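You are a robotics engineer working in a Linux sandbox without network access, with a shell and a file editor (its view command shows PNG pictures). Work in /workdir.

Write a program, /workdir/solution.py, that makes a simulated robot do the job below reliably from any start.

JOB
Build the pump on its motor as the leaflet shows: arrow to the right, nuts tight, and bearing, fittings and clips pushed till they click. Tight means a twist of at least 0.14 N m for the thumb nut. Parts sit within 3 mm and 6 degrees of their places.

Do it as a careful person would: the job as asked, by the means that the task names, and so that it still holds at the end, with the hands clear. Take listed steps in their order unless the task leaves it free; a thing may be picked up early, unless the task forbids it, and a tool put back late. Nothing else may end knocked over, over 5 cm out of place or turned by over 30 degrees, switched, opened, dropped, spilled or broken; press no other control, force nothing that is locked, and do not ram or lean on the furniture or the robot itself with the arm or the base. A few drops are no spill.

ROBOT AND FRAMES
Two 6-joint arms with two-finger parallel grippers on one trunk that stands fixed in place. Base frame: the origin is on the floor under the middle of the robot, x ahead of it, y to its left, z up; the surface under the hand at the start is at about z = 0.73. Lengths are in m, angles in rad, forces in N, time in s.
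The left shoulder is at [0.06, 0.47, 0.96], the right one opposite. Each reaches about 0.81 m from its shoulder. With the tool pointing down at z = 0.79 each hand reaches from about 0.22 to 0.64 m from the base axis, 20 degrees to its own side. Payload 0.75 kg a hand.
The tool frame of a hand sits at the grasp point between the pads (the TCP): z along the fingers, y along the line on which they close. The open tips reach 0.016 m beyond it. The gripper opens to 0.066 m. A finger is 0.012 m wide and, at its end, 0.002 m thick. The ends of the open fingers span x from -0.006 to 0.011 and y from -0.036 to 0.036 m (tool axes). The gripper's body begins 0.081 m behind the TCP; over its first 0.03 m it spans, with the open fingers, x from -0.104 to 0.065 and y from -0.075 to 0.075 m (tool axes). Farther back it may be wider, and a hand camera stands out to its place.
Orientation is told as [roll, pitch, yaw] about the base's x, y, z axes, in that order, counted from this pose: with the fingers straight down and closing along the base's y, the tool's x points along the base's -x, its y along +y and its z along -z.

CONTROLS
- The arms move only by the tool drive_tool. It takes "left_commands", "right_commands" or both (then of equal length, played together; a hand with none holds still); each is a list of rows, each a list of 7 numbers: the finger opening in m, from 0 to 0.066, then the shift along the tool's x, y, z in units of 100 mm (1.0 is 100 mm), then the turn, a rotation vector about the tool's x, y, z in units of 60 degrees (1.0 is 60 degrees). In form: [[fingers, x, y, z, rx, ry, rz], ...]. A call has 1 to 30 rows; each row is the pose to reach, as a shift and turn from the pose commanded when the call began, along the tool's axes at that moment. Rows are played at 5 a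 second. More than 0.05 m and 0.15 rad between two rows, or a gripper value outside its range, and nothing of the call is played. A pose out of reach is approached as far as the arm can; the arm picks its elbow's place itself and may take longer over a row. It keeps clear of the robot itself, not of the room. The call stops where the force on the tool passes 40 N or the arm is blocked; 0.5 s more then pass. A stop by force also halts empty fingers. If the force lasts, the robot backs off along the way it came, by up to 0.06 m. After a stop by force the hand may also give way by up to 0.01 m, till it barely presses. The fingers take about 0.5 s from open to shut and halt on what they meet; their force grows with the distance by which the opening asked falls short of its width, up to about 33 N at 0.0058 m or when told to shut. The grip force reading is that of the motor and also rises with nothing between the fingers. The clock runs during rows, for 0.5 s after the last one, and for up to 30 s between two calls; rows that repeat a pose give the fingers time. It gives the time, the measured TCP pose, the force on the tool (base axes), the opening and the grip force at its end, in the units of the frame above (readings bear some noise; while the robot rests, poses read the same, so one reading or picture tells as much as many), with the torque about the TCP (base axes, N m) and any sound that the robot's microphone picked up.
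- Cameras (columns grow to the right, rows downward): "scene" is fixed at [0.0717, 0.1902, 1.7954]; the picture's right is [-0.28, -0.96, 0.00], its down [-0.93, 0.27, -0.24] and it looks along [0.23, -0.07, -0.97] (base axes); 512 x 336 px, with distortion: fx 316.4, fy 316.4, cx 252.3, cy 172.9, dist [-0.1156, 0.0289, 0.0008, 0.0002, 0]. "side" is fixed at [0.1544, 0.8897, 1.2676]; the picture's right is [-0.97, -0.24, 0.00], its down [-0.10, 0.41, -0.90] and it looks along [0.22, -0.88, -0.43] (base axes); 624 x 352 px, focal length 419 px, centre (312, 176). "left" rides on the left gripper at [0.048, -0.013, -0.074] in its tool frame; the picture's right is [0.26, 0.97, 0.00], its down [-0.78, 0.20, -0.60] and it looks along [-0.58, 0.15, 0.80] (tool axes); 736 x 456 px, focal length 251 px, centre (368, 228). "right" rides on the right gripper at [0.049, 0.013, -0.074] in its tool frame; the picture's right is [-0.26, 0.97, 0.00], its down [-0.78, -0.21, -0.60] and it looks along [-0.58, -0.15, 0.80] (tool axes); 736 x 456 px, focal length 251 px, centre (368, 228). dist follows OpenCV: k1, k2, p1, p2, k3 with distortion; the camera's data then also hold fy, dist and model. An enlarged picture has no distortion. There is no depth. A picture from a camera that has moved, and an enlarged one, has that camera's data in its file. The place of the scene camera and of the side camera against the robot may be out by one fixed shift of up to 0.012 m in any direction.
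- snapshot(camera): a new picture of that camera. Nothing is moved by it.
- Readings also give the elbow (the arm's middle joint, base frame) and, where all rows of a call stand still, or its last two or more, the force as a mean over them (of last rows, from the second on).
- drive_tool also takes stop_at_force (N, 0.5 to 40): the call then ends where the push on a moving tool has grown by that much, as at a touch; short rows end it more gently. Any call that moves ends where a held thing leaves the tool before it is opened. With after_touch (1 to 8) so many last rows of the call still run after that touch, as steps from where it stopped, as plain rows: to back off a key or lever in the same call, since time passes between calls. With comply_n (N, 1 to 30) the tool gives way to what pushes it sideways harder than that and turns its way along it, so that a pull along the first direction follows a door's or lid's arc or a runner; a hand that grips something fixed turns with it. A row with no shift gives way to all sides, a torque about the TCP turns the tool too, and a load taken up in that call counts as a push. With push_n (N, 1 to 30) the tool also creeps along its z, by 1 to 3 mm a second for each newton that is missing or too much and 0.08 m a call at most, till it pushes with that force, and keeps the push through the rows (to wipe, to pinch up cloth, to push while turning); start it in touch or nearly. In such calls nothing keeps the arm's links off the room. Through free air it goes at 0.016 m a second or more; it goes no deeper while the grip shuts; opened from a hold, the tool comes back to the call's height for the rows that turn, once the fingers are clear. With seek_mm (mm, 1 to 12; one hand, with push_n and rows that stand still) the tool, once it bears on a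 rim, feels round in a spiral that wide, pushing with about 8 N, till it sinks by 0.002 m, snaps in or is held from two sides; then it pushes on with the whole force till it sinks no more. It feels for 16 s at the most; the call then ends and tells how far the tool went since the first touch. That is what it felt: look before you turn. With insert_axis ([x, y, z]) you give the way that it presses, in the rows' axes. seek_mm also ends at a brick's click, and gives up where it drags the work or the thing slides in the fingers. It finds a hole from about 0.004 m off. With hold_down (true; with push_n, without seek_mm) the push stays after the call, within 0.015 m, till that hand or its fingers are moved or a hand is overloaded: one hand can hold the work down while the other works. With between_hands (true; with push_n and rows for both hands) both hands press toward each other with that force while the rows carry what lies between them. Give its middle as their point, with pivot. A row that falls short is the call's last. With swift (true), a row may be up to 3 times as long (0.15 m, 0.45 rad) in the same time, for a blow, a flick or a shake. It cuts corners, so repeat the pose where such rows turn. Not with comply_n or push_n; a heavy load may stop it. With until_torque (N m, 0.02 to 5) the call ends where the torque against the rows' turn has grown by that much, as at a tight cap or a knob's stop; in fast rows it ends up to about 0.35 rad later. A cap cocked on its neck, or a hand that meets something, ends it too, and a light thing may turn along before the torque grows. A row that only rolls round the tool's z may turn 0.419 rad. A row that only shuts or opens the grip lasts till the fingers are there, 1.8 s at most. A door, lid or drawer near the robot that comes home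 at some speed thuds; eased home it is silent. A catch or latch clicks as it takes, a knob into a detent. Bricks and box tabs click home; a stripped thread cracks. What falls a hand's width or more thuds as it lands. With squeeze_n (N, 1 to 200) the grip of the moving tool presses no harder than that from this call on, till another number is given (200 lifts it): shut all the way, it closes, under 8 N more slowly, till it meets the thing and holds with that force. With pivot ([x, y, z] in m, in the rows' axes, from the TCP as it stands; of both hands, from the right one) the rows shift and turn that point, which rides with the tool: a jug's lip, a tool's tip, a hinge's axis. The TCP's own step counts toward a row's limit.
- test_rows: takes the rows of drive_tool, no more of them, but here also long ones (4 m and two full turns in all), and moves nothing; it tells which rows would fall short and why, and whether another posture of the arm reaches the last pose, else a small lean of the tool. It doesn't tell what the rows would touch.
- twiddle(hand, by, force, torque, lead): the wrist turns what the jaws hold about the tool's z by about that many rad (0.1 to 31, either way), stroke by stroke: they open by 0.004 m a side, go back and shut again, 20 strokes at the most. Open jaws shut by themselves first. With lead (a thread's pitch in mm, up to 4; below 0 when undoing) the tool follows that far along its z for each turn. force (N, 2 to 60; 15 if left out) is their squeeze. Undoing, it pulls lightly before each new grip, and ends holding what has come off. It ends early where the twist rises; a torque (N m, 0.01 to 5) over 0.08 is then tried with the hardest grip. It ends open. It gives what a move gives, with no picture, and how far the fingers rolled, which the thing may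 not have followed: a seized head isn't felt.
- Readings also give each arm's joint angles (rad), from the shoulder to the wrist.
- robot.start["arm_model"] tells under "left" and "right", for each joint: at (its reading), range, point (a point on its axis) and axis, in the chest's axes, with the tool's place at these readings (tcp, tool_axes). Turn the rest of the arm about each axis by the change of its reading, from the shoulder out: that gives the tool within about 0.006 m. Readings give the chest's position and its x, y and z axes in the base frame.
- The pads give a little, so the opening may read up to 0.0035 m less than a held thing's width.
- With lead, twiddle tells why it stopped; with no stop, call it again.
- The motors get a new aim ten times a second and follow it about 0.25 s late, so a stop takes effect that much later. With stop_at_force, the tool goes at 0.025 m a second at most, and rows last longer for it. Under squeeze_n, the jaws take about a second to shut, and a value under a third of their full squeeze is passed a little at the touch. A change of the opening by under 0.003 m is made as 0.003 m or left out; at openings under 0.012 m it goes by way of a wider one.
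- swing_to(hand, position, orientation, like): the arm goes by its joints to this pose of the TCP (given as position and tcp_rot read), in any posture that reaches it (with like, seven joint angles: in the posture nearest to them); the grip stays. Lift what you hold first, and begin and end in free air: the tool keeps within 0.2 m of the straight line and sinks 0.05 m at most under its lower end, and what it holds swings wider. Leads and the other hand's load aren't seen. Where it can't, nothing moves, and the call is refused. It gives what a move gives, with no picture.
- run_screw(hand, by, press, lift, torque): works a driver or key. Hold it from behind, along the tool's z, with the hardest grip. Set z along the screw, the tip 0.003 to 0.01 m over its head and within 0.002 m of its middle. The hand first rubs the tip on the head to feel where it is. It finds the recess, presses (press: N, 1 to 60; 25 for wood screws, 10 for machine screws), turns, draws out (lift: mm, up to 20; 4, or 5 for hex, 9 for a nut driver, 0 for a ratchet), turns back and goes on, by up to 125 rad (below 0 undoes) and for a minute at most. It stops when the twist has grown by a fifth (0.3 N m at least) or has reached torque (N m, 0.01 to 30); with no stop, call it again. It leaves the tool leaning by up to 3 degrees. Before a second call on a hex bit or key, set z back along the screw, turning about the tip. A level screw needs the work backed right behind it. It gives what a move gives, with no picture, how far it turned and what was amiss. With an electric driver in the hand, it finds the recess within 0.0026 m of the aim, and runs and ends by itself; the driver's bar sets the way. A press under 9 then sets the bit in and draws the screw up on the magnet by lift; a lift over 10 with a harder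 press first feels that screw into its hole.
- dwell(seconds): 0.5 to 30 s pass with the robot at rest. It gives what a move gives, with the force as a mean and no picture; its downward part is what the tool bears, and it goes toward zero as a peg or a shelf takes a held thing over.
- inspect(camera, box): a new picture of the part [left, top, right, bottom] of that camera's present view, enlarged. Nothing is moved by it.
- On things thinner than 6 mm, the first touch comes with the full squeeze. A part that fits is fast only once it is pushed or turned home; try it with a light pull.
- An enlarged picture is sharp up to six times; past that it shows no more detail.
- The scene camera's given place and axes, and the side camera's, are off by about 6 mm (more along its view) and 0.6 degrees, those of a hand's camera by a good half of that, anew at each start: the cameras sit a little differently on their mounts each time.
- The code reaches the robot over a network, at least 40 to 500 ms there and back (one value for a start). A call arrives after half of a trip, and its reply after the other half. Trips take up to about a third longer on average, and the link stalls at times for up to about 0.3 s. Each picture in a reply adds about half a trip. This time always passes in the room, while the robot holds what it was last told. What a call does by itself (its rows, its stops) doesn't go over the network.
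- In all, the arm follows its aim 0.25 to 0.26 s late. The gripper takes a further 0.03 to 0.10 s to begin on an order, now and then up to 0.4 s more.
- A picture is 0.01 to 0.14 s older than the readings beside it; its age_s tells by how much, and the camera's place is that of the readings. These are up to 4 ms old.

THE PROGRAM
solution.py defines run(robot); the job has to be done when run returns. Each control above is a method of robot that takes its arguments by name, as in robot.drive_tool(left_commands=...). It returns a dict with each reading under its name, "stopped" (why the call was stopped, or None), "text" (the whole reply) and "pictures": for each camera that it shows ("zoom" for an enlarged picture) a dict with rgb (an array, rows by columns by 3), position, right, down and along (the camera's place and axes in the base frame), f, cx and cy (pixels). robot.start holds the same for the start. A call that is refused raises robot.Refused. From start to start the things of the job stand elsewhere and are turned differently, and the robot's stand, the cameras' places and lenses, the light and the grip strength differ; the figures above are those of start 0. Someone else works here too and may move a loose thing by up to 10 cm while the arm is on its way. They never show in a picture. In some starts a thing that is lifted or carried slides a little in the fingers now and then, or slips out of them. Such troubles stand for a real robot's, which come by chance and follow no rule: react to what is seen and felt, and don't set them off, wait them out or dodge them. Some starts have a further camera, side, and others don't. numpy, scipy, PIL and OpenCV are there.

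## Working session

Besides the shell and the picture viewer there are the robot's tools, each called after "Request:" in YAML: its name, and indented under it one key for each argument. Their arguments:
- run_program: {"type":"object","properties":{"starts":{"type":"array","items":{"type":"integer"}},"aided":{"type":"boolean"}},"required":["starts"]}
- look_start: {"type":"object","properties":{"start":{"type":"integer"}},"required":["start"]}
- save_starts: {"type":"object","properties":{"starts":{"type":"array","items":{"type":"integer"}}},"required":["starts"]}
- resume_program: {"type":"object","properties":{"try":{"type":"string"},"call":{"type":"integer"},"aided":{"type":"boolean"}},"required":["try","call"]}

Start 0 reads:
clock: 0.0
left_position: [0.3351, 0.1119, 1.0152]
left_tcp_rot: [0.017, 0.014, -0.004]
left_wrist_force: [-0.8, 0.3, 0.3]
left_torque: [0.05, -0.01, -0.02]
left_opening: 0.0661
left_finger_force: 0.1
left_joint angles: [0.915, 0.34, 0.0, 1.257, 0.002, 1.567, 0.909]
left_elbow: [0.1549, 0.3459, 1.2229]
right_position: [0.3335, -0.115, 1.0156]
right_tcp_rot: [-0.016, 0.012, 0.005]
right_wrist_force: [-0.7, -0.2, 1.1]
right_torque: [0.0, 0.0, -0.02]
right_opening: 0.0661
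right_finger_force: 0.1
right_joint angles: [0.915, 0.325, 0.0, 1.278, 0.0, 1.559, 0.908]
right_elbow: [0.153, -0.3491, 1.2249]
chest position: [-0.0, -0.0002, 0.9601]
chest axes: [[1.0, 0.0, 0.0], [0.0, 1.0, 0.0], [0.0, 0.0, 1.0]]
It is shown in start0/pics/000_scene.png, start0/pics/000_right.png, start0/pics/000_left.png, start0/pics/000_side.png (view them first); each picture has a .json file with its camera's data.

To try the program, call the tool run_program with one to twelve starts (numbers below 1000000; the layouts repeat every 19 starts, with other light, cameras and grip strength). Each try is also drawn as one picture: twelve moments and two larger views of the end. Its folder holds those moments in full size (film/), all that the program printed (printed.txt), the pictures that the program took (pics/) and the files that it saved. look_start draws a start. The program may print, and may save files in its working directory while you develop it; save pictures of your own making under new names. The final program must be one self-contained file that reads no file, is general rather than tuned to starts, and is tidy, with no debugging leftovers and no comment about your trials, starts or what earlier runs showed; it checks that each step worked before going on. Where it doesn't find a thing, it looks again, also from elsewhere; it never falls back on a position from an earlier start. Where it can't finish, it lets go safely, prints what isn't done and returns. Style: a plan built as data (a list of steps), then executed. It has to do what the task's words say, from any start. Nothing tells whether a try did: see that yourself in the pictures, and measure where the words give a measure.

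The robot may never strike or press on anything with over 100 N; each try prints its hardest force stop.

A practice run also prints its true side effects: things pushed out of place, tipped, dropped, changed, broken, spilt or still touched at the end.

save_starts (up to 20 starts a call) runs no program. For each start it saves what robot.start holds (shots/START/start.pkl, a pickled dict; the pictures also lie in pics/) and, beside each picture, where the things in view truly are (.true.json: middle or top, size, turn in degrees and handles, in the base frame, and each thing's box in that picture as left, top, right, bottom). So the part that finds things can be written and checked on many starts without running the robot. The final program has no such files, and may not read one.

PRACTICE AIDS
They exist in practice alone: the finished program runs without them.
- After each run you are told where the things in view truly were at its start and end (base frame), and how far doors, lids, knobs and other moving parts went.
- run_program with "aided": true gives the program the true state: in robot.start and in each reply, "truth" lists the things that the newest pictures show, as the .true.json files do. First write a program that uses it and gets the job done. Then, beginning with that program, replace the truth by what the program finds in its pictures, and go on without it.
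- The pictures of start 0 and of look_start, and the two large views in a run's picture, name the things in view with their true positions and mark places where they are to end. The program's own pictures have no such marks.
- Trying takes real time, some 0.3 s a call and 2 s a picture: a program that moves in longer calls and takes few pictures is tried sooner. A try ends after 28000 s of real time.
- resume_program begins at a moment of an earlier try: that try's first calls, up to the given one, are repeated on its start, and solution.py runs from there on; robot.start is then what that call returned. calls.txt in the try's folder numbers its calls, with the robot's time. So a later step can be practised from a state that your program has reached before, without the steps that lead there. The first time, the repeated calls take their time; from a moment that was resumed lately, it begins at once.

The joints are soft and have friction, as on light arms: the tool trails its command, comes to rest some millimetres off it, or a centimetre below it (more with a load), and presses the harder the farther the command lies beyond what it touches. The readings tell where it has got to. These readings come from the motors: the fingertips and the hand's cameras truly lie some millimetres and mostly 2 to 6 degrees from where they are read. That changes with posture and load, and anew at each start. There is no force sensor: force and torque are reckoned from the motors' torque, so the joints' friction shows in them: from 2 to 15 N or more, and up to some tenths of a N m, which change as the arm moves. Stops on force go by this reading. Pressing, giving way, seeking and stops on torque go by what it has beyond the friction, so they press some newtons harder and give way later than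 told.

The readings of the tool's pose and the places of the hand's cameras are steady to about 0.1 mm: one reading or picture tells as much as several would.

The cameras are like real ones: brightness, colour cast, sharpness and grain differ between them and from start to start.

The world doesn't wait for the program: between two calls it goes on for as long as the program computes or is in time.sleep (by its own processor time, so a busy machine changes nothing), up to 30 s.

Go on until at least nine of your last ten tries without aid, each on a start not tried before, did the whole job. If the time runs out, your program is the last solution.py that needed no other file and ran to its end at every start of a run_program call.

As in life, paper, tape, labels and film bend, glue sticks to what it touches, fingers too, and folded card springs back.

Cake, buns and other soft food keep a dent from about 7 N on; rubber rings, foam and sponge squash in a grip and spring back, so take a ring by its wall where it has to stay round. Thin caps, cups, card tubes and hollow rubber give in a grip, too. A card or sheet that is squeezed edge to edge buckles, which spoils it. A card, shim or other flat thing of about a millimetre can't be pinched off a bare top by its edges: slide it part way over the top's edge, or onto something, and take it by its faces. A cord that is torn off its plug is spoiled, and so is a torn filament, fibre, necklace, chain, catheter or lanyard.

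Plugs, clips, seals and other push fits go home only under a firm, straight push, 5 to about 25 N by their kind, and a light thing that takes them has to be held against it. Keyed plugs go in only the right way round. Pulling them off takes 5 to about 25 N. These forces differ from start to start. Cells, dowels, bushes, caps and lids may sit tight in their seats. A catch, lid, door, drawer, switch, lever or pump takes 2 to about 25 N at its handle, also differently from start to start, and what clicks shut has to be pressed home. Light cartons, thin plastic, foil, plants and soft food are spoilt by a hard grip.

```bash
cd /workdir; ls -laR . | head -60; for f in start0/pics/*.json; do echo $f; cat $f; echo; done; nproc; free -g; python3 -V; pip list 2>/dev/null
```

```text
.:
total 16
drwxr-xr-x  4 agent agent 4096 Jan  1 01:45 .
drwxr-xr-x 22 root  root  4096 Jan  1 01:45 ..
drwxr-xr-x  2 agent agent 4096 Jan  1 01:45 pics
drwxr-xr-x  3 agent agent 4096 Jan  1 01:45 start0

./pics:
total 8
drwxr-xr-x 2 agent agent 4096 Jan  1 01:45 .
drwxr-xr-x 4 agent agent 4096 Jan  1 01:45 ..

./start0:
total 12
drwxr-xr-x 3 agent agent 4096 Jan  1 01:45 .
drwxr-xr-x 4 agent agent 4096 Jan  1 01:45 ..
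drwxr-xr-x 2 agent agent 4096 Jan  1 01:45 pics

./start0/pics:
total 1500
drwxr-xr-x 2 agent agent   4096 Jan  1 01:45 .
drwxr-xr-x 3 agent agent   4096 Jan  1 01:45 ..
-rw-r--r-- 1 agent agent    195 Jan  1  1970 000_left.json
-rw-r--r-- 1 agent agent 474337 Jan  1  1970 000_left.png
-rw-r--r-- 1 agent agent    200 Jan  1  1970 000_right.json
-rw-r--r-- 1 agent agent 488620 Jan  1  1970 000_right.png
-rw-r--r-- 1 agent agent    273 Jan  1  1970 000_scene.json
-rw-r--r-- 1 agent agent 249485 Jan  1  1970 000_scene.png
-rw-r--r-- 1 agent agent    198 Jan  1  1970 000_side.json
-rw-r--r-- 1 agent agent 293058 Jan  1  1970 000_side.png
start0/pics/000_left.json
{"position": [0.2894, 0.0977, 1.0885], "right": [-0.2512, 0.9677, 0.0207], "down": [0.7844, 0.191, 0.5902], "along": [0.5671, 0.1645, -0.807], "f": 250.6, "cx": 368.0, "cy": 228.0, "age_s": 0.04}
start0/pics/000_right.json
{"position": [0.2864, -0.1012, 1.0908], "right": [0.2509, 0.9678, -0.0177], "down": [0.7831, -0.1922, 0.5915], "along": [0.569, -0.1622, -0.8062], "f": 250.6, "cx": 368.0, "cy": 228.0, "age_s": 0.028}
start0/pics/000_scene.json
{"position": [0.0717, 0.1902, 1.7954], "right": [-0.2766, -0.961, 0.0], "down": [-0.933, 0.2686, -0.2394], "along": [0.23, -0.0662, -0.9709], "f": 316.4, "cx": 252.3, "cy": 172.9, "fy": 316.4, "dist": [-0.1156, 0.0289, 0.0008, 0.0002, 0], "model": "radial", "age_s": 0.077}
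start0/pics/000_side.json
{"position": [0.1544, 0.8897, 1.2676], "right": [-0.9709, -0.2396, 0.0], "down": [-0.102, 0.4133, -0.9049], "along": [0.2168, -0.8785, -0.4257], "f": 419.3, "cx": 312.0, "cy": 176.0, "age_s": 0.095}
2
               total        used        free      shared  buff/cache   available
Mem:               3           0           3           0           0           3
Swap:              0           0           0
Python 3.13.15
```

View /workdir/start0/pics/000_scene.png

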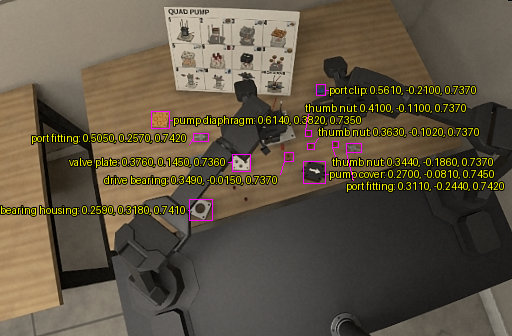

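View /workdir/start0/pics/000_right.png

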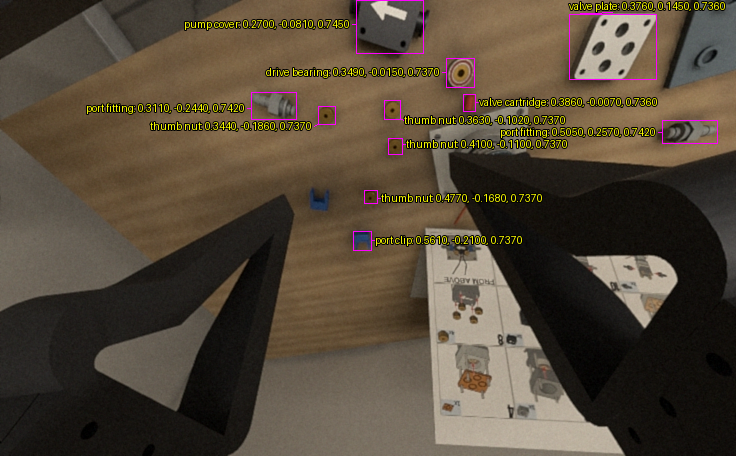

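View /workdir/start0/pics/000_left.png

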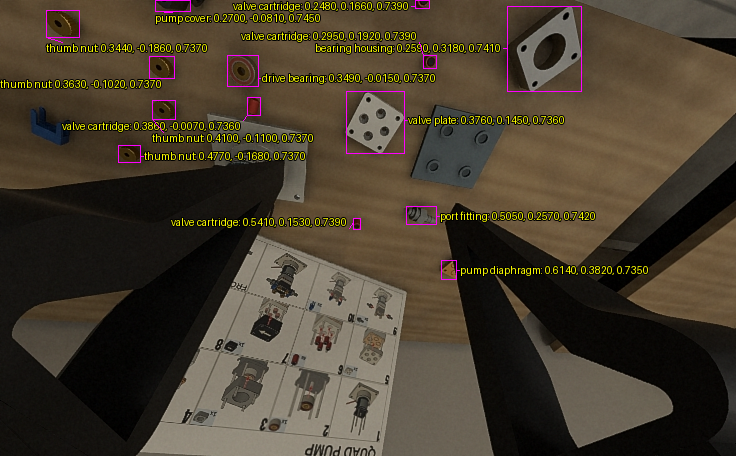

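View /workdir/start0/pics/000_side.png

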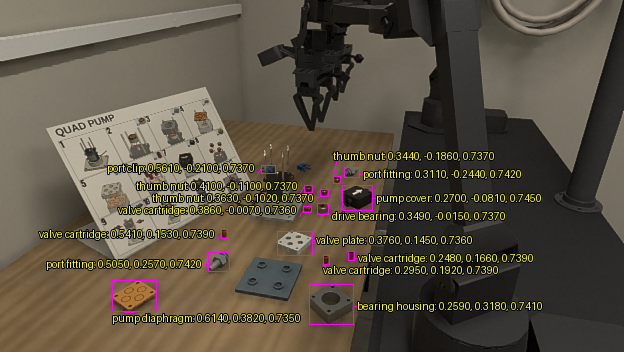

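Request:
save_starts:
  starts: [0,1,2,3,4,5,6,7,8,9,10,11,12,13,14,15,16,17,18]

```text
shots/0: start.pkl, pics/000_scene.true.json, pics/000_right.true.json, pics/000_left.true.json, pics/000_side.true.json
shots/1: start.pkl, pics/000_scene.true.json, pics/000_right.true.json, pics/000_left.true.json, pics/000_side.true.json
shots/2: start.pkl, pics/000_scene.true.json, pics/000_right.true.json, pics/000_left.true.json, pics/000_side.true.json
shots/3: start.pkl, pics/000_scene.true.json, pics/000_right.true.json, pics/000_left.true.json, pics/000_side.true.json
shots/4: start.pkl, pics/000_scene.true.json, pics/000_right.true.json, pics/000_left.true.json, pics/000_side.true.json
shots/5: start.pkl, pics/000_scene.true.json, pics/000_right.true.json, pics/000_left.true.json, pics/000_side.true.json
shots/6: start.pkl, pics/000_scene.true.json, pics/000_right.true.json, pics/000_left.true.json, pics/000_side.true.json
shots/7: start.pkl, pics/000_scene.true.json, pics/000_right.true.json, pics/000_left.true.json, pics/000_side.true.json
shots/8: start.pkl, pics/000_scene.true.json, pics/000_right.true.json, pics/000_left.true.json, pics/000_side.true.json
shots/9: start.pkl, pics/000_scene.true.json, pics/000_right.true.json, pics/000_left.true.json, pics/000_side.true.json
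shots/10: start.pkl, pics/000_scene.true.json, pics/000_right.true.json, pics/000_left.true.json, pics/000_side.true.json
shots/11: start.pkl, pics/000_scene.true.json, pics/000_right.true.json, pics/000_left.true.json, pics/000_side.true.json
shots/12: start.pkl, pics/000_scene.true.json, pics/000_right.true.json, pics/000_left.true.json, pics/000_side.true.json
shots/13: start.pkl, pics/000_scene.true.json, pics/000_right.true.json, pics/000_left.true.json, pics/000_side.true.json
shots/14: start.pkl, pics/000_scene.true.json, pics/000_right.true.json, pics/000_left.true.json, pics/000_side.true.json
shots/15: start.pkl, pics/000_scene.true.json, pics/000_right.true.json, pics/000_left.true.json, pics/000_side.true.json
shots/16: start.pkl, pics/000_scene.true.json, pics/000_right.true.json, pics/000_left.true.json, pics/000_side.true.json
shots/17: start.pkl, pics/000_scene.true.json, pics/000_right.true.json, pics/000_left.true.json, pics/000_side.true.json
shots/18: start.pkl, pics/000_scene.true.json, pics/000_right.true.json, pics/000_left.true.json, pics/000_side.true.json
```

```bash
cd /workdir; cat > solution.py <<'E'
import numpy as np, pickle
from PIL import Image
def run(robot):
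    print(robot.start.keys())
    print(robot.start['text'])
    print(robot.start['arm_model'])
    print(robot.start.get('truth'))
    print([m for m in dir(robot) if not m.startswith('_')])
    r=robot.inspect(camera='scene',box=[160,0,305,100])
    print(r['text'])
    r=robot.inspect(camera='scene',box=[160,5,235,55])
    r=robot.inspect(camera='scene',box=[230,5,305,55])
    r=robot.inspect(camera='scene',box=[160,50,235,100])
    r=robot.inspect(camera='scene',box=[230,50,305,100])
    r=robot.inspect(camera='side',box=[230,130,330,230])
    r=robot.inspect(camera='side',box=[40,80,260,270])
E
python3 -c "
import numpy, scipy, cv2, PIL; print(numpy.__version__, scipy.__version__, cv2.__version__, PIL.__version__)
import importlib
for m in ['torch','sklearn','matplotlib','numba','skimage','mujoco','jax']:
    try: importlib.import_module(m); print(m,'ok')
    except Exception as e: print(m,'no')
"; which gcc g++ cc clang
```

```text
2.3.5 1.16.1 4.12.0 12.3.0
torch no
sklearn no
matplotlib no
numba no
skimage no
mujoco ok
jax nowhich: no gcc in (/usr/local/sbin:/usr/local/bin:/usr/sbin:/usr/bin:/sbin:/bin)
which: no g++ in (/usr/local/sbin:/usr/local/bin:/usr/sbin:/usr/bin:/sbin:/bin)
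which: no cc in (/usr/local/sbin:/usr/local/bin:/usr/sbin:/usr/bin:/sbin:/bin)
which: no clang in (/usr/local/sbin:/usr/local/bin:/usr/sbin:/usr/bin:/sbin:/bin)
```

Request:
run_program:
  starts: [0]
  aided: true

```text
start 0: the program ran to its end; ended at 4 s after 7 calls; force stops 0; side effects: none; picture: runs/002_start0/film.png
truly, at the start (base frame, m): bearing housing middle [0.259, 0.318, 0.741], turned -129.0 degrees; pump diaphragm middle [0.614, 0.382, 0.735], turned 68.0 degrees; valve plate middle [0.376, 0.145, 0.736], turned -18.0 degrees; valve cartridge middle [0.248, 0.166, 0.739], turned -177.0 degrees; valve cartridge middle [0.295, 0.192, 0.739], turned 119.0 degrees; valve cartridge middle [0.541, 0.153, 0.739], turned 93.0 degrees; valve cartridge middle [0.386, -0.007, 0.736], turned -105.0 degrees; pump cover middle [0.27, -0.081, 0.745], turned -123.0 degrees; drive bearing middle [0.349, -0.015, 0.737], turned 174.0 degrees; thumb nut middle [0.363, -0.102, 0.737], turned 104.0 degrees; thumb nut middle [0.344, -0.186, 0.737], turned 27.0 degrees; thumb nut middle [0.477, -0.168, 0.737], turned -171.0 degrees; thumb nut middle [0.41, -0.11, 0.737], turned 145.0 degrees; port fitting middle [0.505, 0.257, 0.742], turned 76.0 degrees; port clip middle [0.561, -0.21, 0.737], turned 168.0 degrees; port fitting middle [0.311, -0.244, 0.742], turned 54.0 degrees
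truly, at the end (base frame, m): bearing housing middle [0.259, 0.318, 0.741], turned -129.0 degrees; pump diaphragm middle [0.614, 0.382, 0.735], turned 68.0 degrees; valve plate middle [0.376, 0.145, 0.736], turned -18.0 degrees; valve cartridge middle [0.248, 0.166, 0.739], turned -177.0 degrees; valve cartridge middle [0.295, 0.192, 0.739], turned 119.0 degrees; valve cartridge middle [0.541, 0.153, 0.739], turned 93.0 degrees; valve cartridge middle [0.386, -0.007, 0.736], turned -105.0 degrees; pump cover middle [0.27, -0.081, 0.745], turned -123.0 degrees; drive bearing middle [0.349, -0.015, 0.737], turned 174.0 degrees; thumb nut middle [0.363, -0.102, 0.737], turned 104.0 degrees; thumb nut middle [0.344, -0.186, 0.737], turned 27.0 degrees; thumb nut middle [0.477, -0.168, 0.737], turned -171.0 degrees; thumb nut middle [0.41, -0.11, 0.737], turned 145.0 degrees; port fitting middle [0.505, 0.257, 0.742], turned 76.0 degrees; port clip middle [0.561, -0.21, 0.737], turned 168.0 degrees; port fitting middle [0.311, -0.244, 0.742], turned 54.0 degrees
 [0.3335, -0.1149, 0.0556], 'tool_axes': [[-0.9999, -0.0058, 0.0124], [-0.006, 0.9999, -0.0156], [-0.0123, -0.0156, -0.9998]]}}
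[{'name': 'bearing housing', 'centre': [0.259, 0.318, 0.741], 'size': [0.058, 0.058, 0.022], 'yaw': -129.0, 'tilt': 0, 'foot_top_z': [0.73, 0.752]}, {'name': 'pump diaphragm', 'centre': [0.614, 0.382, 0.735], 'size': [0.058, 0.058, 0.011], 'yaw': 68.0, 'tilt': 0, 'foot_top_z': [0.73, 0.741]}, {'name': 'valve plate', 'centre': [0.376, 0.145, 0.736], 'size': [0.058, 0.058, 0.012], 'yaw': -18.0, 'tilt': 0, 'foot_top_z': [0.73, 0.742]}, {'name': 'valve cartridge', 'centre': [0.248, 0.166, 0.739], 'size': [0.012, 0.012, 0.018], 'yaw': -177.0, 'tilt': 0, 'foot_top_z': [0.73, 0.748]}, {'name': 'valve cartridge', 'centre': [0.295, 0.192, 0.739], 'size': [0.012, 0.012, 0.018], 'yaw': 119.0, 'tilt': 0, 'foot_top_z': [0.73, 0.748]}, {'name': 'valve cartridge', 'centre': [0.541, 0.153, 0.739], 'size': [0.012, 0.012, 0.018], 'yaw': 93.0, 'tilt': 0, 'foot_top_z': [0.73, 0.748]}, {'name': 'valve cartridge', 'centre': [0.386, -0.007, 0.736], 'size': [0.012, 0.012, 0.018], 'yaw': -105.0, 'tilt': 90, 'foot_top_z': [0.729, 0.743]}, {'name': 'pump cover', 'centre': [0.27, -0.081, 0.745], 'size': [0.058, 0.058, 0.03], 'yaw': -123.0, 'tilt': 0, 'foot_top_z': [0.73, 0.76]}, {'name': 'drive bearing', 'centre': [0.349, -0.015, 0.737], 'size': [0.029, 0.029, 0.014], 'yaw': 174.0, 'tilt': 0, 'foot_top_z': [0.73, 0.744]}, {'name': 'thumb nut', 'centre': [0.363, -0.102, 0.737], 'size': [0.02, 0.02, 0.014], 'yaw': 104.0, 'tilt': 0, 'foot_top_z': [0.73, 0.744]}, {'name': 'thumb nut', 'centre': [0.344, -0.186, 0.737], 'size': [0.02, 0.02, 0.014], 'yaw': 27.0, 'tilt': 0, 'foot_top_z': [0.73, 0.744]}, {'name': 'thumb nut', 'centre': [0.477, -0.168, 0.737], 'size': [0.02, 0.02, 0.014], 'yaw': -171.0, 'tilt': 0, 'foot_top_z': [0.73, 0.744]}, {'name': 'thumb nut', 'centre': [0.41, -0.11, 0.737], 'size': [0.02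, 0.02, 0.014], 'yaw': 145.0, 'tilt': 0, 'foot_top_z': [0.73, 0.744]}, {'name': 'port fitting', 'centre': [0.505, 0.257, 0.742], 'size': [0.024, 0.028, 0.054], 'yaw': 76.0, 'tilt': 90, 'foot_top_z': [0.73, 0.754]}, {'name': 'port clip', 'centre': [0.561, -0.21, 0.737], 'size': [0.013, 0.028, 0.034], 'yaw': 168.0, 'tilt': 90, 'foot_top_z': [0.73, 0.743]}, {'name': 'port fitting', 'centre': [0.311, -0.244, 0.742], 'size': [0.024, 0.028, 0.054], 'yaw': 54.0, 'tilt': 90, 'foot_top_z': [0.73, 0.754]}]
['Refused', 'start']
3.09 times; it has an f, cx and cy of its own
```

```bash
cd /workdir; ls -R runs/002_start0 | head -50; cat runs/002_start0/printed.txt | cut -c1-3000; cat runs/002_start0/calls.txt; cat shots/0/pics/000_scene.true.json; cat shots/0/pics/000_side.true.json
```

```text
runs/002_start0:
calls.txt
film
film.png
pics
printed.txt
solution.py

runs/002_start0/film:
00_0s.png
01_0s.png
02_0s.png
03_0s.png
04_0s.png
05_0s.png
06_4s.png
07_4s.png
08_4s.png
09_4s.png
10_4s.png
11_4s.png

runs/002_start0/pics:
000_left.json
000_left.png
000_right.json
000_right.png
000_scene.json
000_scene.png
000_side.json
000_side.png
001_zoom.json
001_zoom.png
002_zoom.json
002_zoom.png
003_zoom.json
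003_zoom.png
004_zoom.json
004_zoom.png
005_zoom.json
005_zoom.png
006_zoom.json
006_zoom.png
007_zoom.json
007_zoom.png
dict_keys(['stopped', 'text', 'clock', 'left_position', 'left_tcp_rot', 'left_wrist_force', 'left_torque', 'left_opening', 'left_finger_force', 'left_joint angles', 'left_elbow', 'right_position', 'right_tcp_rot', 'right_wrist_force', 'right_torque', 'right_opening', 'right_finger_force', 'right_joint angles', 'right_elbow', 'chest position', 'chest axes', 'truth', 'pictures', 'arm_model'])
clock: 0.0
left_position: [0.3351, 0.1119, 1.0152]
left_tcp_rot: [0.017, 0.014, -0.004]
left_wrist_force: [-0.8, 0.3, 0.3]
left_torque: [0.05, -0.01, -0.02]
left_opening: 0.0661
left_finger_force: 0.1
left_joint angles: [0.915, 0.34, 0.0, 1.257, 0.002, 1.567, 0.909]
left_elbow: [0.1549, 0.3459, 1.2229]
right_position: [0.3335, -0.115, 1.0156]
right_tcp_rot: [-0.016, 0.012, 0.005]
right_wrist_force: [-0.7, -0.2, 1.1]
right_torque: [0.0, 0.0, -0.02]
right_opening: 0.0661
right_finger_force: 0.1
right_joint angles: [0.915, 0.325, 0.0, 1.278, 0.0, 1.559, 0.908]
right_elbow: [0.153, -0.3491, 1.2249]
chest position: [-0.0, -0.0002, 0.9601]
chest axes: [[1.0, 0.0, 0.0], [0.0, 1.0, 0.0], [0.0, 0.0, 1.0]]
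{'left': {'at': [0.91543, 0.34086, 0.0, 1.25699, 0.00122, 1.56713, 0.91019], 'range': [[-3.05433, 3.05433], [-1.81514, 1.22173], [0.0, 0.0], [0.03491, 3.10669], [-3.05433, 3.05433], [-1.8326, 2.19911], [-3.05433, 3.05433]], 'point': [[0.06, 0.47, -0.048], [0.06, 0.47, 0.0], [0.06, 0.47, 0.0], [0.1553, 0.346, 0.2628], [0.2772, 0.1875, 0.2574], [0.3381, 0.1082, 0.2547], [0.3365, 0.1101, 0.15]], 'axis': [[0.0, 0.0, -1.0], [0.7928, 0.6095, 0.0], [0.0, 0.0, 0.0], [0.7928, 0.6095, 0.0], [-0.6092, 0.7925, 0.027], [0.7928, 0.6095, -0.0013], [0.0153, -0.0178, 0.9997]], 'slides': [False, False, False, False, False, False, False], 'tcp': [0.3351, 0.1118, 0.055], 'tool_axes': [[-0.9999, 0.0043, 0.0146], [0.0045, 0.9998, 0.0177], [-0.0145, 0.0178, -0.9997]]}, 'right': {'at': [0.9142, 0.3255, 0.0, 1.27845, 0.00087, 1.55806, 0.90757], 'range': [[-3.05433, 3.05433], [-1.81514, 1.22173], [0.0, 0.0], [0.03491, 3.10669], [-3.05433, 3.05433], [-1.8326, 2.19911], [-3.05433, 3.05433]], 'point': [[0.06, -0.47, -0.0481], [0.06, -0.47, 0.0], [0.06, -0.47, 0.0], [0.153, -0.3493, 0.2652], [0.275, -0.191, 0.2586], [0.336, -0.1118, 0.2553], [0.3346, -0.1135, 0.1505]], 'axis': [[0.0, 0.0, 1.0], [-0.7921, 0.6104, 0.0], [0.0, 0.0, 0.0], [-0.7921, 0.6104, 0.0], [0.6101, 0.7917, -0.0331], [-0.7921, 0.6104, 0.0008], [-0.0131, -0.0156, -0.9998]], 'slides': [False, False, False, False, False, False, False], 'tcp': [0.3335, -0.1149, 0.0556], 'tool_axes': [[-0.9999, -0.0058, 0.0124], [-0.006, 0.9999, -0.0156], [-0.0123, -0.0156, -0.9998]]}}
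[{'name': 'bearing housing', 'centre': [0.259, 0.318, 0.741], 'size': [0.058, 0.058, 0.022], 'yaw': -129.0, 'tilt': 0, 'foot_top_z': [0.73, 0.752]}, {'name': 'pump diaphragm', 'centre': [0.614, 0.382, 0.735], 'size': [0.058, 0.058, 0.011], 'yaw': 68.0, 'tilt': 0, 'foot_top_z': [0.73, 0.741]}, {'name': 'valve plate', 'centre': [0.376, 0.145, 0.736], 'size': [0.058, 0.058, 0.012], 'yaw': -18.0, 'tilt': 0, 'foot_top_z': [0.73, 0.742]}, {'name': 'valve cartridge', 'centre': [0.248, 0.166, 0.739], 'size': [0.012, 0.012, 0.018], 'yaw': -177.0, 'tilt': 0, 'foot_top_z': [0.73, 0.748]}, {'name': 'valve cartridge', 'centre': [0.295, 0.192, 0.739], 'size': [0.012, 0.012, 0.018], 'yaw': 119.0, 'tilt': 0, 'foot_top_z': [0.73, 0.748]}, {'name': 'valve cartridge', 'centre': [0.541, 0.153, 0.739], 'size': [0.012, 0.012, 0.018], 'yaw': 93.0, 'tilt': 0, 'foot_top_z': [0.73, 0.748]}, {'name': 'valve cartridge', 'centre': [0.386, -0.007, 0.736], 'size': [0.012, 0.012, 0.018], 'yaw': -105.0, 'tilt': 90, 'foot_top_z': [0.729, 0.743]}, {'name': 'pump cover', 'centre': [0.27, -0.081, 0.745], 'size': [0.058, 0.058, 0.03], 'yaw': -123.0, 'tilt': 0, 'foot_top_z': [0.73, 0.76]}, {'name': 'drive bearing', 'centre': [0.349, -0.015, 0.737], 'size': [0.029, 0.029, 0.014], 'yaw': 174.0, 'tilt': 0, 'foot_top_z': [0.73, 0.744]}, {'name': 'thumb nut', 'centre': [0.363, -0.102, 0.737], 'size': [0.02, 0.02, 0.014], 'yaw': 104.0, 'tilt': 0, 'foot_top_z': [0.73, 0.744]}, {'name': 'thumb nut', 'centre': [0.344, -0.186, 0.737], 'size': [0.02, 0.02, 0.014], 'yaw': 27.0, 'tilt': 0, 'foot_top_z': [0.73, 0.744]}, {'name': 'thumb nut', 'centre': [0.477, -0.168, 0.737], 'size': [0.02, 0.02, 0.014], 'yaw': -171.0, 'tilt': 0, 'foot_top_z': [0.73, 0.744]}, {'name': 'thumb nut', 'centre': [0.41, -0.11, 0.737], 'size': [0.02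, 0.02, 0.014], 'yaw': 145.0, 'tilt': 0, 'foot_top_z': [0.73, 0.744]}, {'name': 'port fitting', 'centre': [0.505, 0.257, 0.742], 'size': [0.024, 0.028, 0.054], 'yaw': 76.0, 'tilt': 90, 'foot_top_z': [0.73, 0.754]}, {'name': 'port clip', 'centre': [0.561, -0.21, 0.737], 'size': [0.013, 0.028, 0.034], 'yaw': 168.0, 'tilt': 90, 'foot_top_z': [0.73, 0.743]}, {'name': 'port fitting', 'centre': [0.311, -0.244, 0.742], 'size': [0.024, 0.028, 0.054], 'yaw': 54.0, 'tilt': 90, 'foot_top_z': [0.73, 0.754]}]
['Refused', 'start']
3.09 times; it has an f, cx and cy of its own
1 0.2 s inspect
2 0.8 s inspect
3 1.3 s inspect
4 1.8 s inspect
5 2.4 s inspect
6 2.9 s inspect
7 3.5 s inspect
{"time_s": 0.0, "things": [{"name": "bearing housing", "centre": [0.259, 0.318, 0.741], "size": [0.058, 0.058, 0.022], "yaw": -129.0, "tilt": 0, "foot_top_z": [0.73, 0.752], "box": [189, 199, 212, 220]}, {"name": "pump diaphragm", "centre": [0.614, 0.382, 0.735], "size": [0.058, 0.058, 0.011], "yaw": 68.0, "tilt": 0, "foot_top_z": [0.73, 0.741], "box": [151, 111, 169, 128]}, {"name": "valve plate", "centre": [0.376, 0.145, 0.736], "size": [0.058, 0.058, 0.012], "yaw": -18.0, "tilt": 0, "foot_top_z": [0.73, 0.742], "box": [232, 154, 250, 171]}, {"name": "valve cartridge", "centre": [0.248, 0.166, 0.739], "size": [0.012, 0.012, 0.018], "yaw": -177.0, "tilt": 0, "foot_top_z": [0.73, 0.748]}, {"name": "valve cartridge", "centre": [0.295, 0.192, 0.739], "size": [0.012, 0.012, 0.018], "yaw": 119.0, "tilt": 0, "foot_top_z": [0.73, 0.748]}, {"name": "valve cartridge", "centre": [0.541, 0.153, 0.739], "size": [0.012, 0.012, 0.018], "yaw": 93.0, "tilt": 0, "foot_top_z": [0.73, 0.748]}, {"name": "valve cartridge", "centre": [0.386, -0.007, 0.736], "size": [0.012, 0.012, 0.018], "yaw": -105.0, "tilt": 90, "foot_top_z":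 [0.729, 0.743]}, {"name": "pump cover", "centre": [0.27, -0.081, 0.745], "size": [0.058, 0.058, 0.03], "yaw": -123.0, "tilt": 0, "foot_top_z": [0.73, 0.76], "box": [303, 161, 325, 183]}, {"name": "drive bearing", "centre": [0.349, -0.015, 0.737], "size": [0.029, 0.029, 0.014], "yaw": 174.0, "tilt": 0, "foot_top_z": [0.73, 0.744], "box": [284, 152, 293, 161]}, {"name": "thumb nut", "centre": [0.363, -0.102, 0.737], "size": [0.02, 0.02, 0.014], "yaw": 104.0, "tilt": 0, "foot_top_z": [0.73, 0.744], "box": [307, 143, 314, 149]}, {"name": "thumb nut", "centre": [0.344, -0.186, 0.737], "size": [0.02, 0.02, 0.014], "yaw": 27.0, "tilt": 0, "foot_top_z": [0.73, 0.744], "box": [332, 141, 338, 147]}, {"name": "thumb nut", "centre": [0.477, -0.168, 0.737], "size": [0.02, 0.02, 0.014], "yaw": -171.0, "tilt": 0, "foot_top_z": [0.73, 0.744]}, {"name": "thumb nut", "centre": [0.41, -0.11, 0.737], "size": [0.02, 0.02, 0.014], "yaw": 145.0, "tilt": 0, "foot_top_z": [0.73, 0.744], "box": [305, 130, 311, 136]}, {"name": "port fitting", "centre": [0.505, 0.257, 0.742], "size": [0.024, 0.028, 0.054], "yaw": 76.0, "tilt": 90, "foot_top_z": [0.73, 0.754], "box": [193, 133, 208, 141]}, {"name": "port clip", "centre": [0.561, -0.21, 0.737], "size": [0.013, 0.028, 0.034], "yaw": 168.0, "tilt": 90, "foot_top_z": [0.73, 0.743], "box": [316, 84, 325, 95]}, {"name": "port fitting", "centre": [0.311, -0.244, 0.742], "size": [0.024, 0.028, 0.054], "yaw": 54.0, "tilt": 90, "foot_top_z": [0.73, 0.754], "box": [346, 143, 361, 152]}]}{"time_s": 0.0, "things": [{"name": "bearing housing", "centre": [0.259, 0.318, 0.741], "size": [0.058, 0.058, 0.022], "yaw": -129.0, "tilt": 0, "foot_top_z": [0.73, 0.752], "box": [309, 284, 353, 324]}, {"name": "pump diaphragm", "centre": [0.614, 0.382, 0.735], "size": [0.058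, 0.058, 0.011], "yaw": 68.0, "tilt": 0, "foot_top_z": [0.73, 0.741], "box": [112, 280, 156, 311]}, {"name": "valve plate", "centre": [0.376, 0.145, 0.736], "size": [0.058, 0.058, 0.012], "yaw": -18.0, "tilt": 0, "foot_top_z": [0.73, 0.742], "box": [277, 231, 312, 255]}, {"name": "valve cartridge", "centre": [0.248, 0.166, 0.739], "size": [0.012, 0.012, 0.018], "yaw": -177.0, "tilt": 0, "foot_top_z": [0.73, 0.748], "box": [348, 251, 354, 260]}, {"name": "valve cartridge", "centre": [0.295, 0.192, 0.739], "size": [0.012, 0.012, 0.018], "yaw": 119.0, "tilt": 0, "foot_top_z": [0.73, 0.748], "box": [323, 255, 329, 264]}, {"name": "valve cartridge", "centre": [0.541, 0.153, 0.739], "size": [0.012, 0.012, 0.018], "yaw": 93.0, "tilt": 0, "foot_top_z": [0.73, 0.748], "box": [221, 229, 227, 238]}, {"name": "valve cartridge", "centre": [0.386, -0.007, 0.736], "size": [0.012, 0.012, 0.018], "yaw": -105.0, "tilt": 90, "foot_top_z": [0.729, 0.743], "box": [303, 206, 311, 212]}, {"name": "pump cover", "centre": [0.27, -0.081, 0.745], "size": [0.058, 0.058, 0.03], "yaw": -123.0, "tilt": 0, "foot_top_z": [0.73, 0.76], "box": [342, 185, 372, 210]}, {"name": "drive bearing", "centre": [0.349, -0.015, 0.737], "size": [0.029, 0.029, 0.014], "yaw": 174.0, "tilt": 0, "foot_top_z": [0.73, 0.744], "box": [317, 203, 328, 214]}, {"name": "thumb nut", "centre": [0.363, -0.102, 0.737], "size": [0.02, 0.02, 0.014], "yaw": 104.0, "tilt": 0, "foot_top_z": [0.73, 0.744], "box": [320, 189, 328, 196]}, {"name": "thumb nut", "centre": [0.344, -0.186, 0.737], "size": [0.02, 0.02, 0.014], "yaw": 27.0, "tilt": 0, "foot_top_z": [0.73, 0.744], "box": [333, 176, 340, 183]}, {"name": "thumb nut", "centre": [0.477, -0.168, 0.737], "size": [0.02, 0.02, 0.014], "yaw": -171.0, "tilt": 0, "foot_top_z": [0.73, 0.744]},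 {"name": "thumb nut", "centre": [0.41, -0.11, 0.737], "size": [0.02, 0.02, 0.014], "yaw": 145.0, "tilt": 0, "foot_top_z": [0.73, 0.744], "box": [304, 185, 312, 192]}, {"name": "port fitting", "centre": [0.505, 0.257, 0.742], "size": [0.024, 0.028, 0.054], "yaw": 76.0, "tilt": 90, "foot_top_z": [0.73, 0.754], "box": [208, 252, 229, 271]}, {"name": "port clip", "centre": [0.561, -0.21, 0.737], "size": [0.013, 0.028, 0.034], "yaw": 168.0, "tilt": 90, "foot_top_z": [0.73, 0.743], "box": [261, 165, 275, 173]}, {"name": "port fitting", "centre": [0.311, -0.244, 0.742], "size": [0.024, 0.028, 0.054], "yaw": 54.0, "tilt": 90, "foot_top_z": [0.73, 0.754], "box": [344, 167, 359, 177]}]}
```

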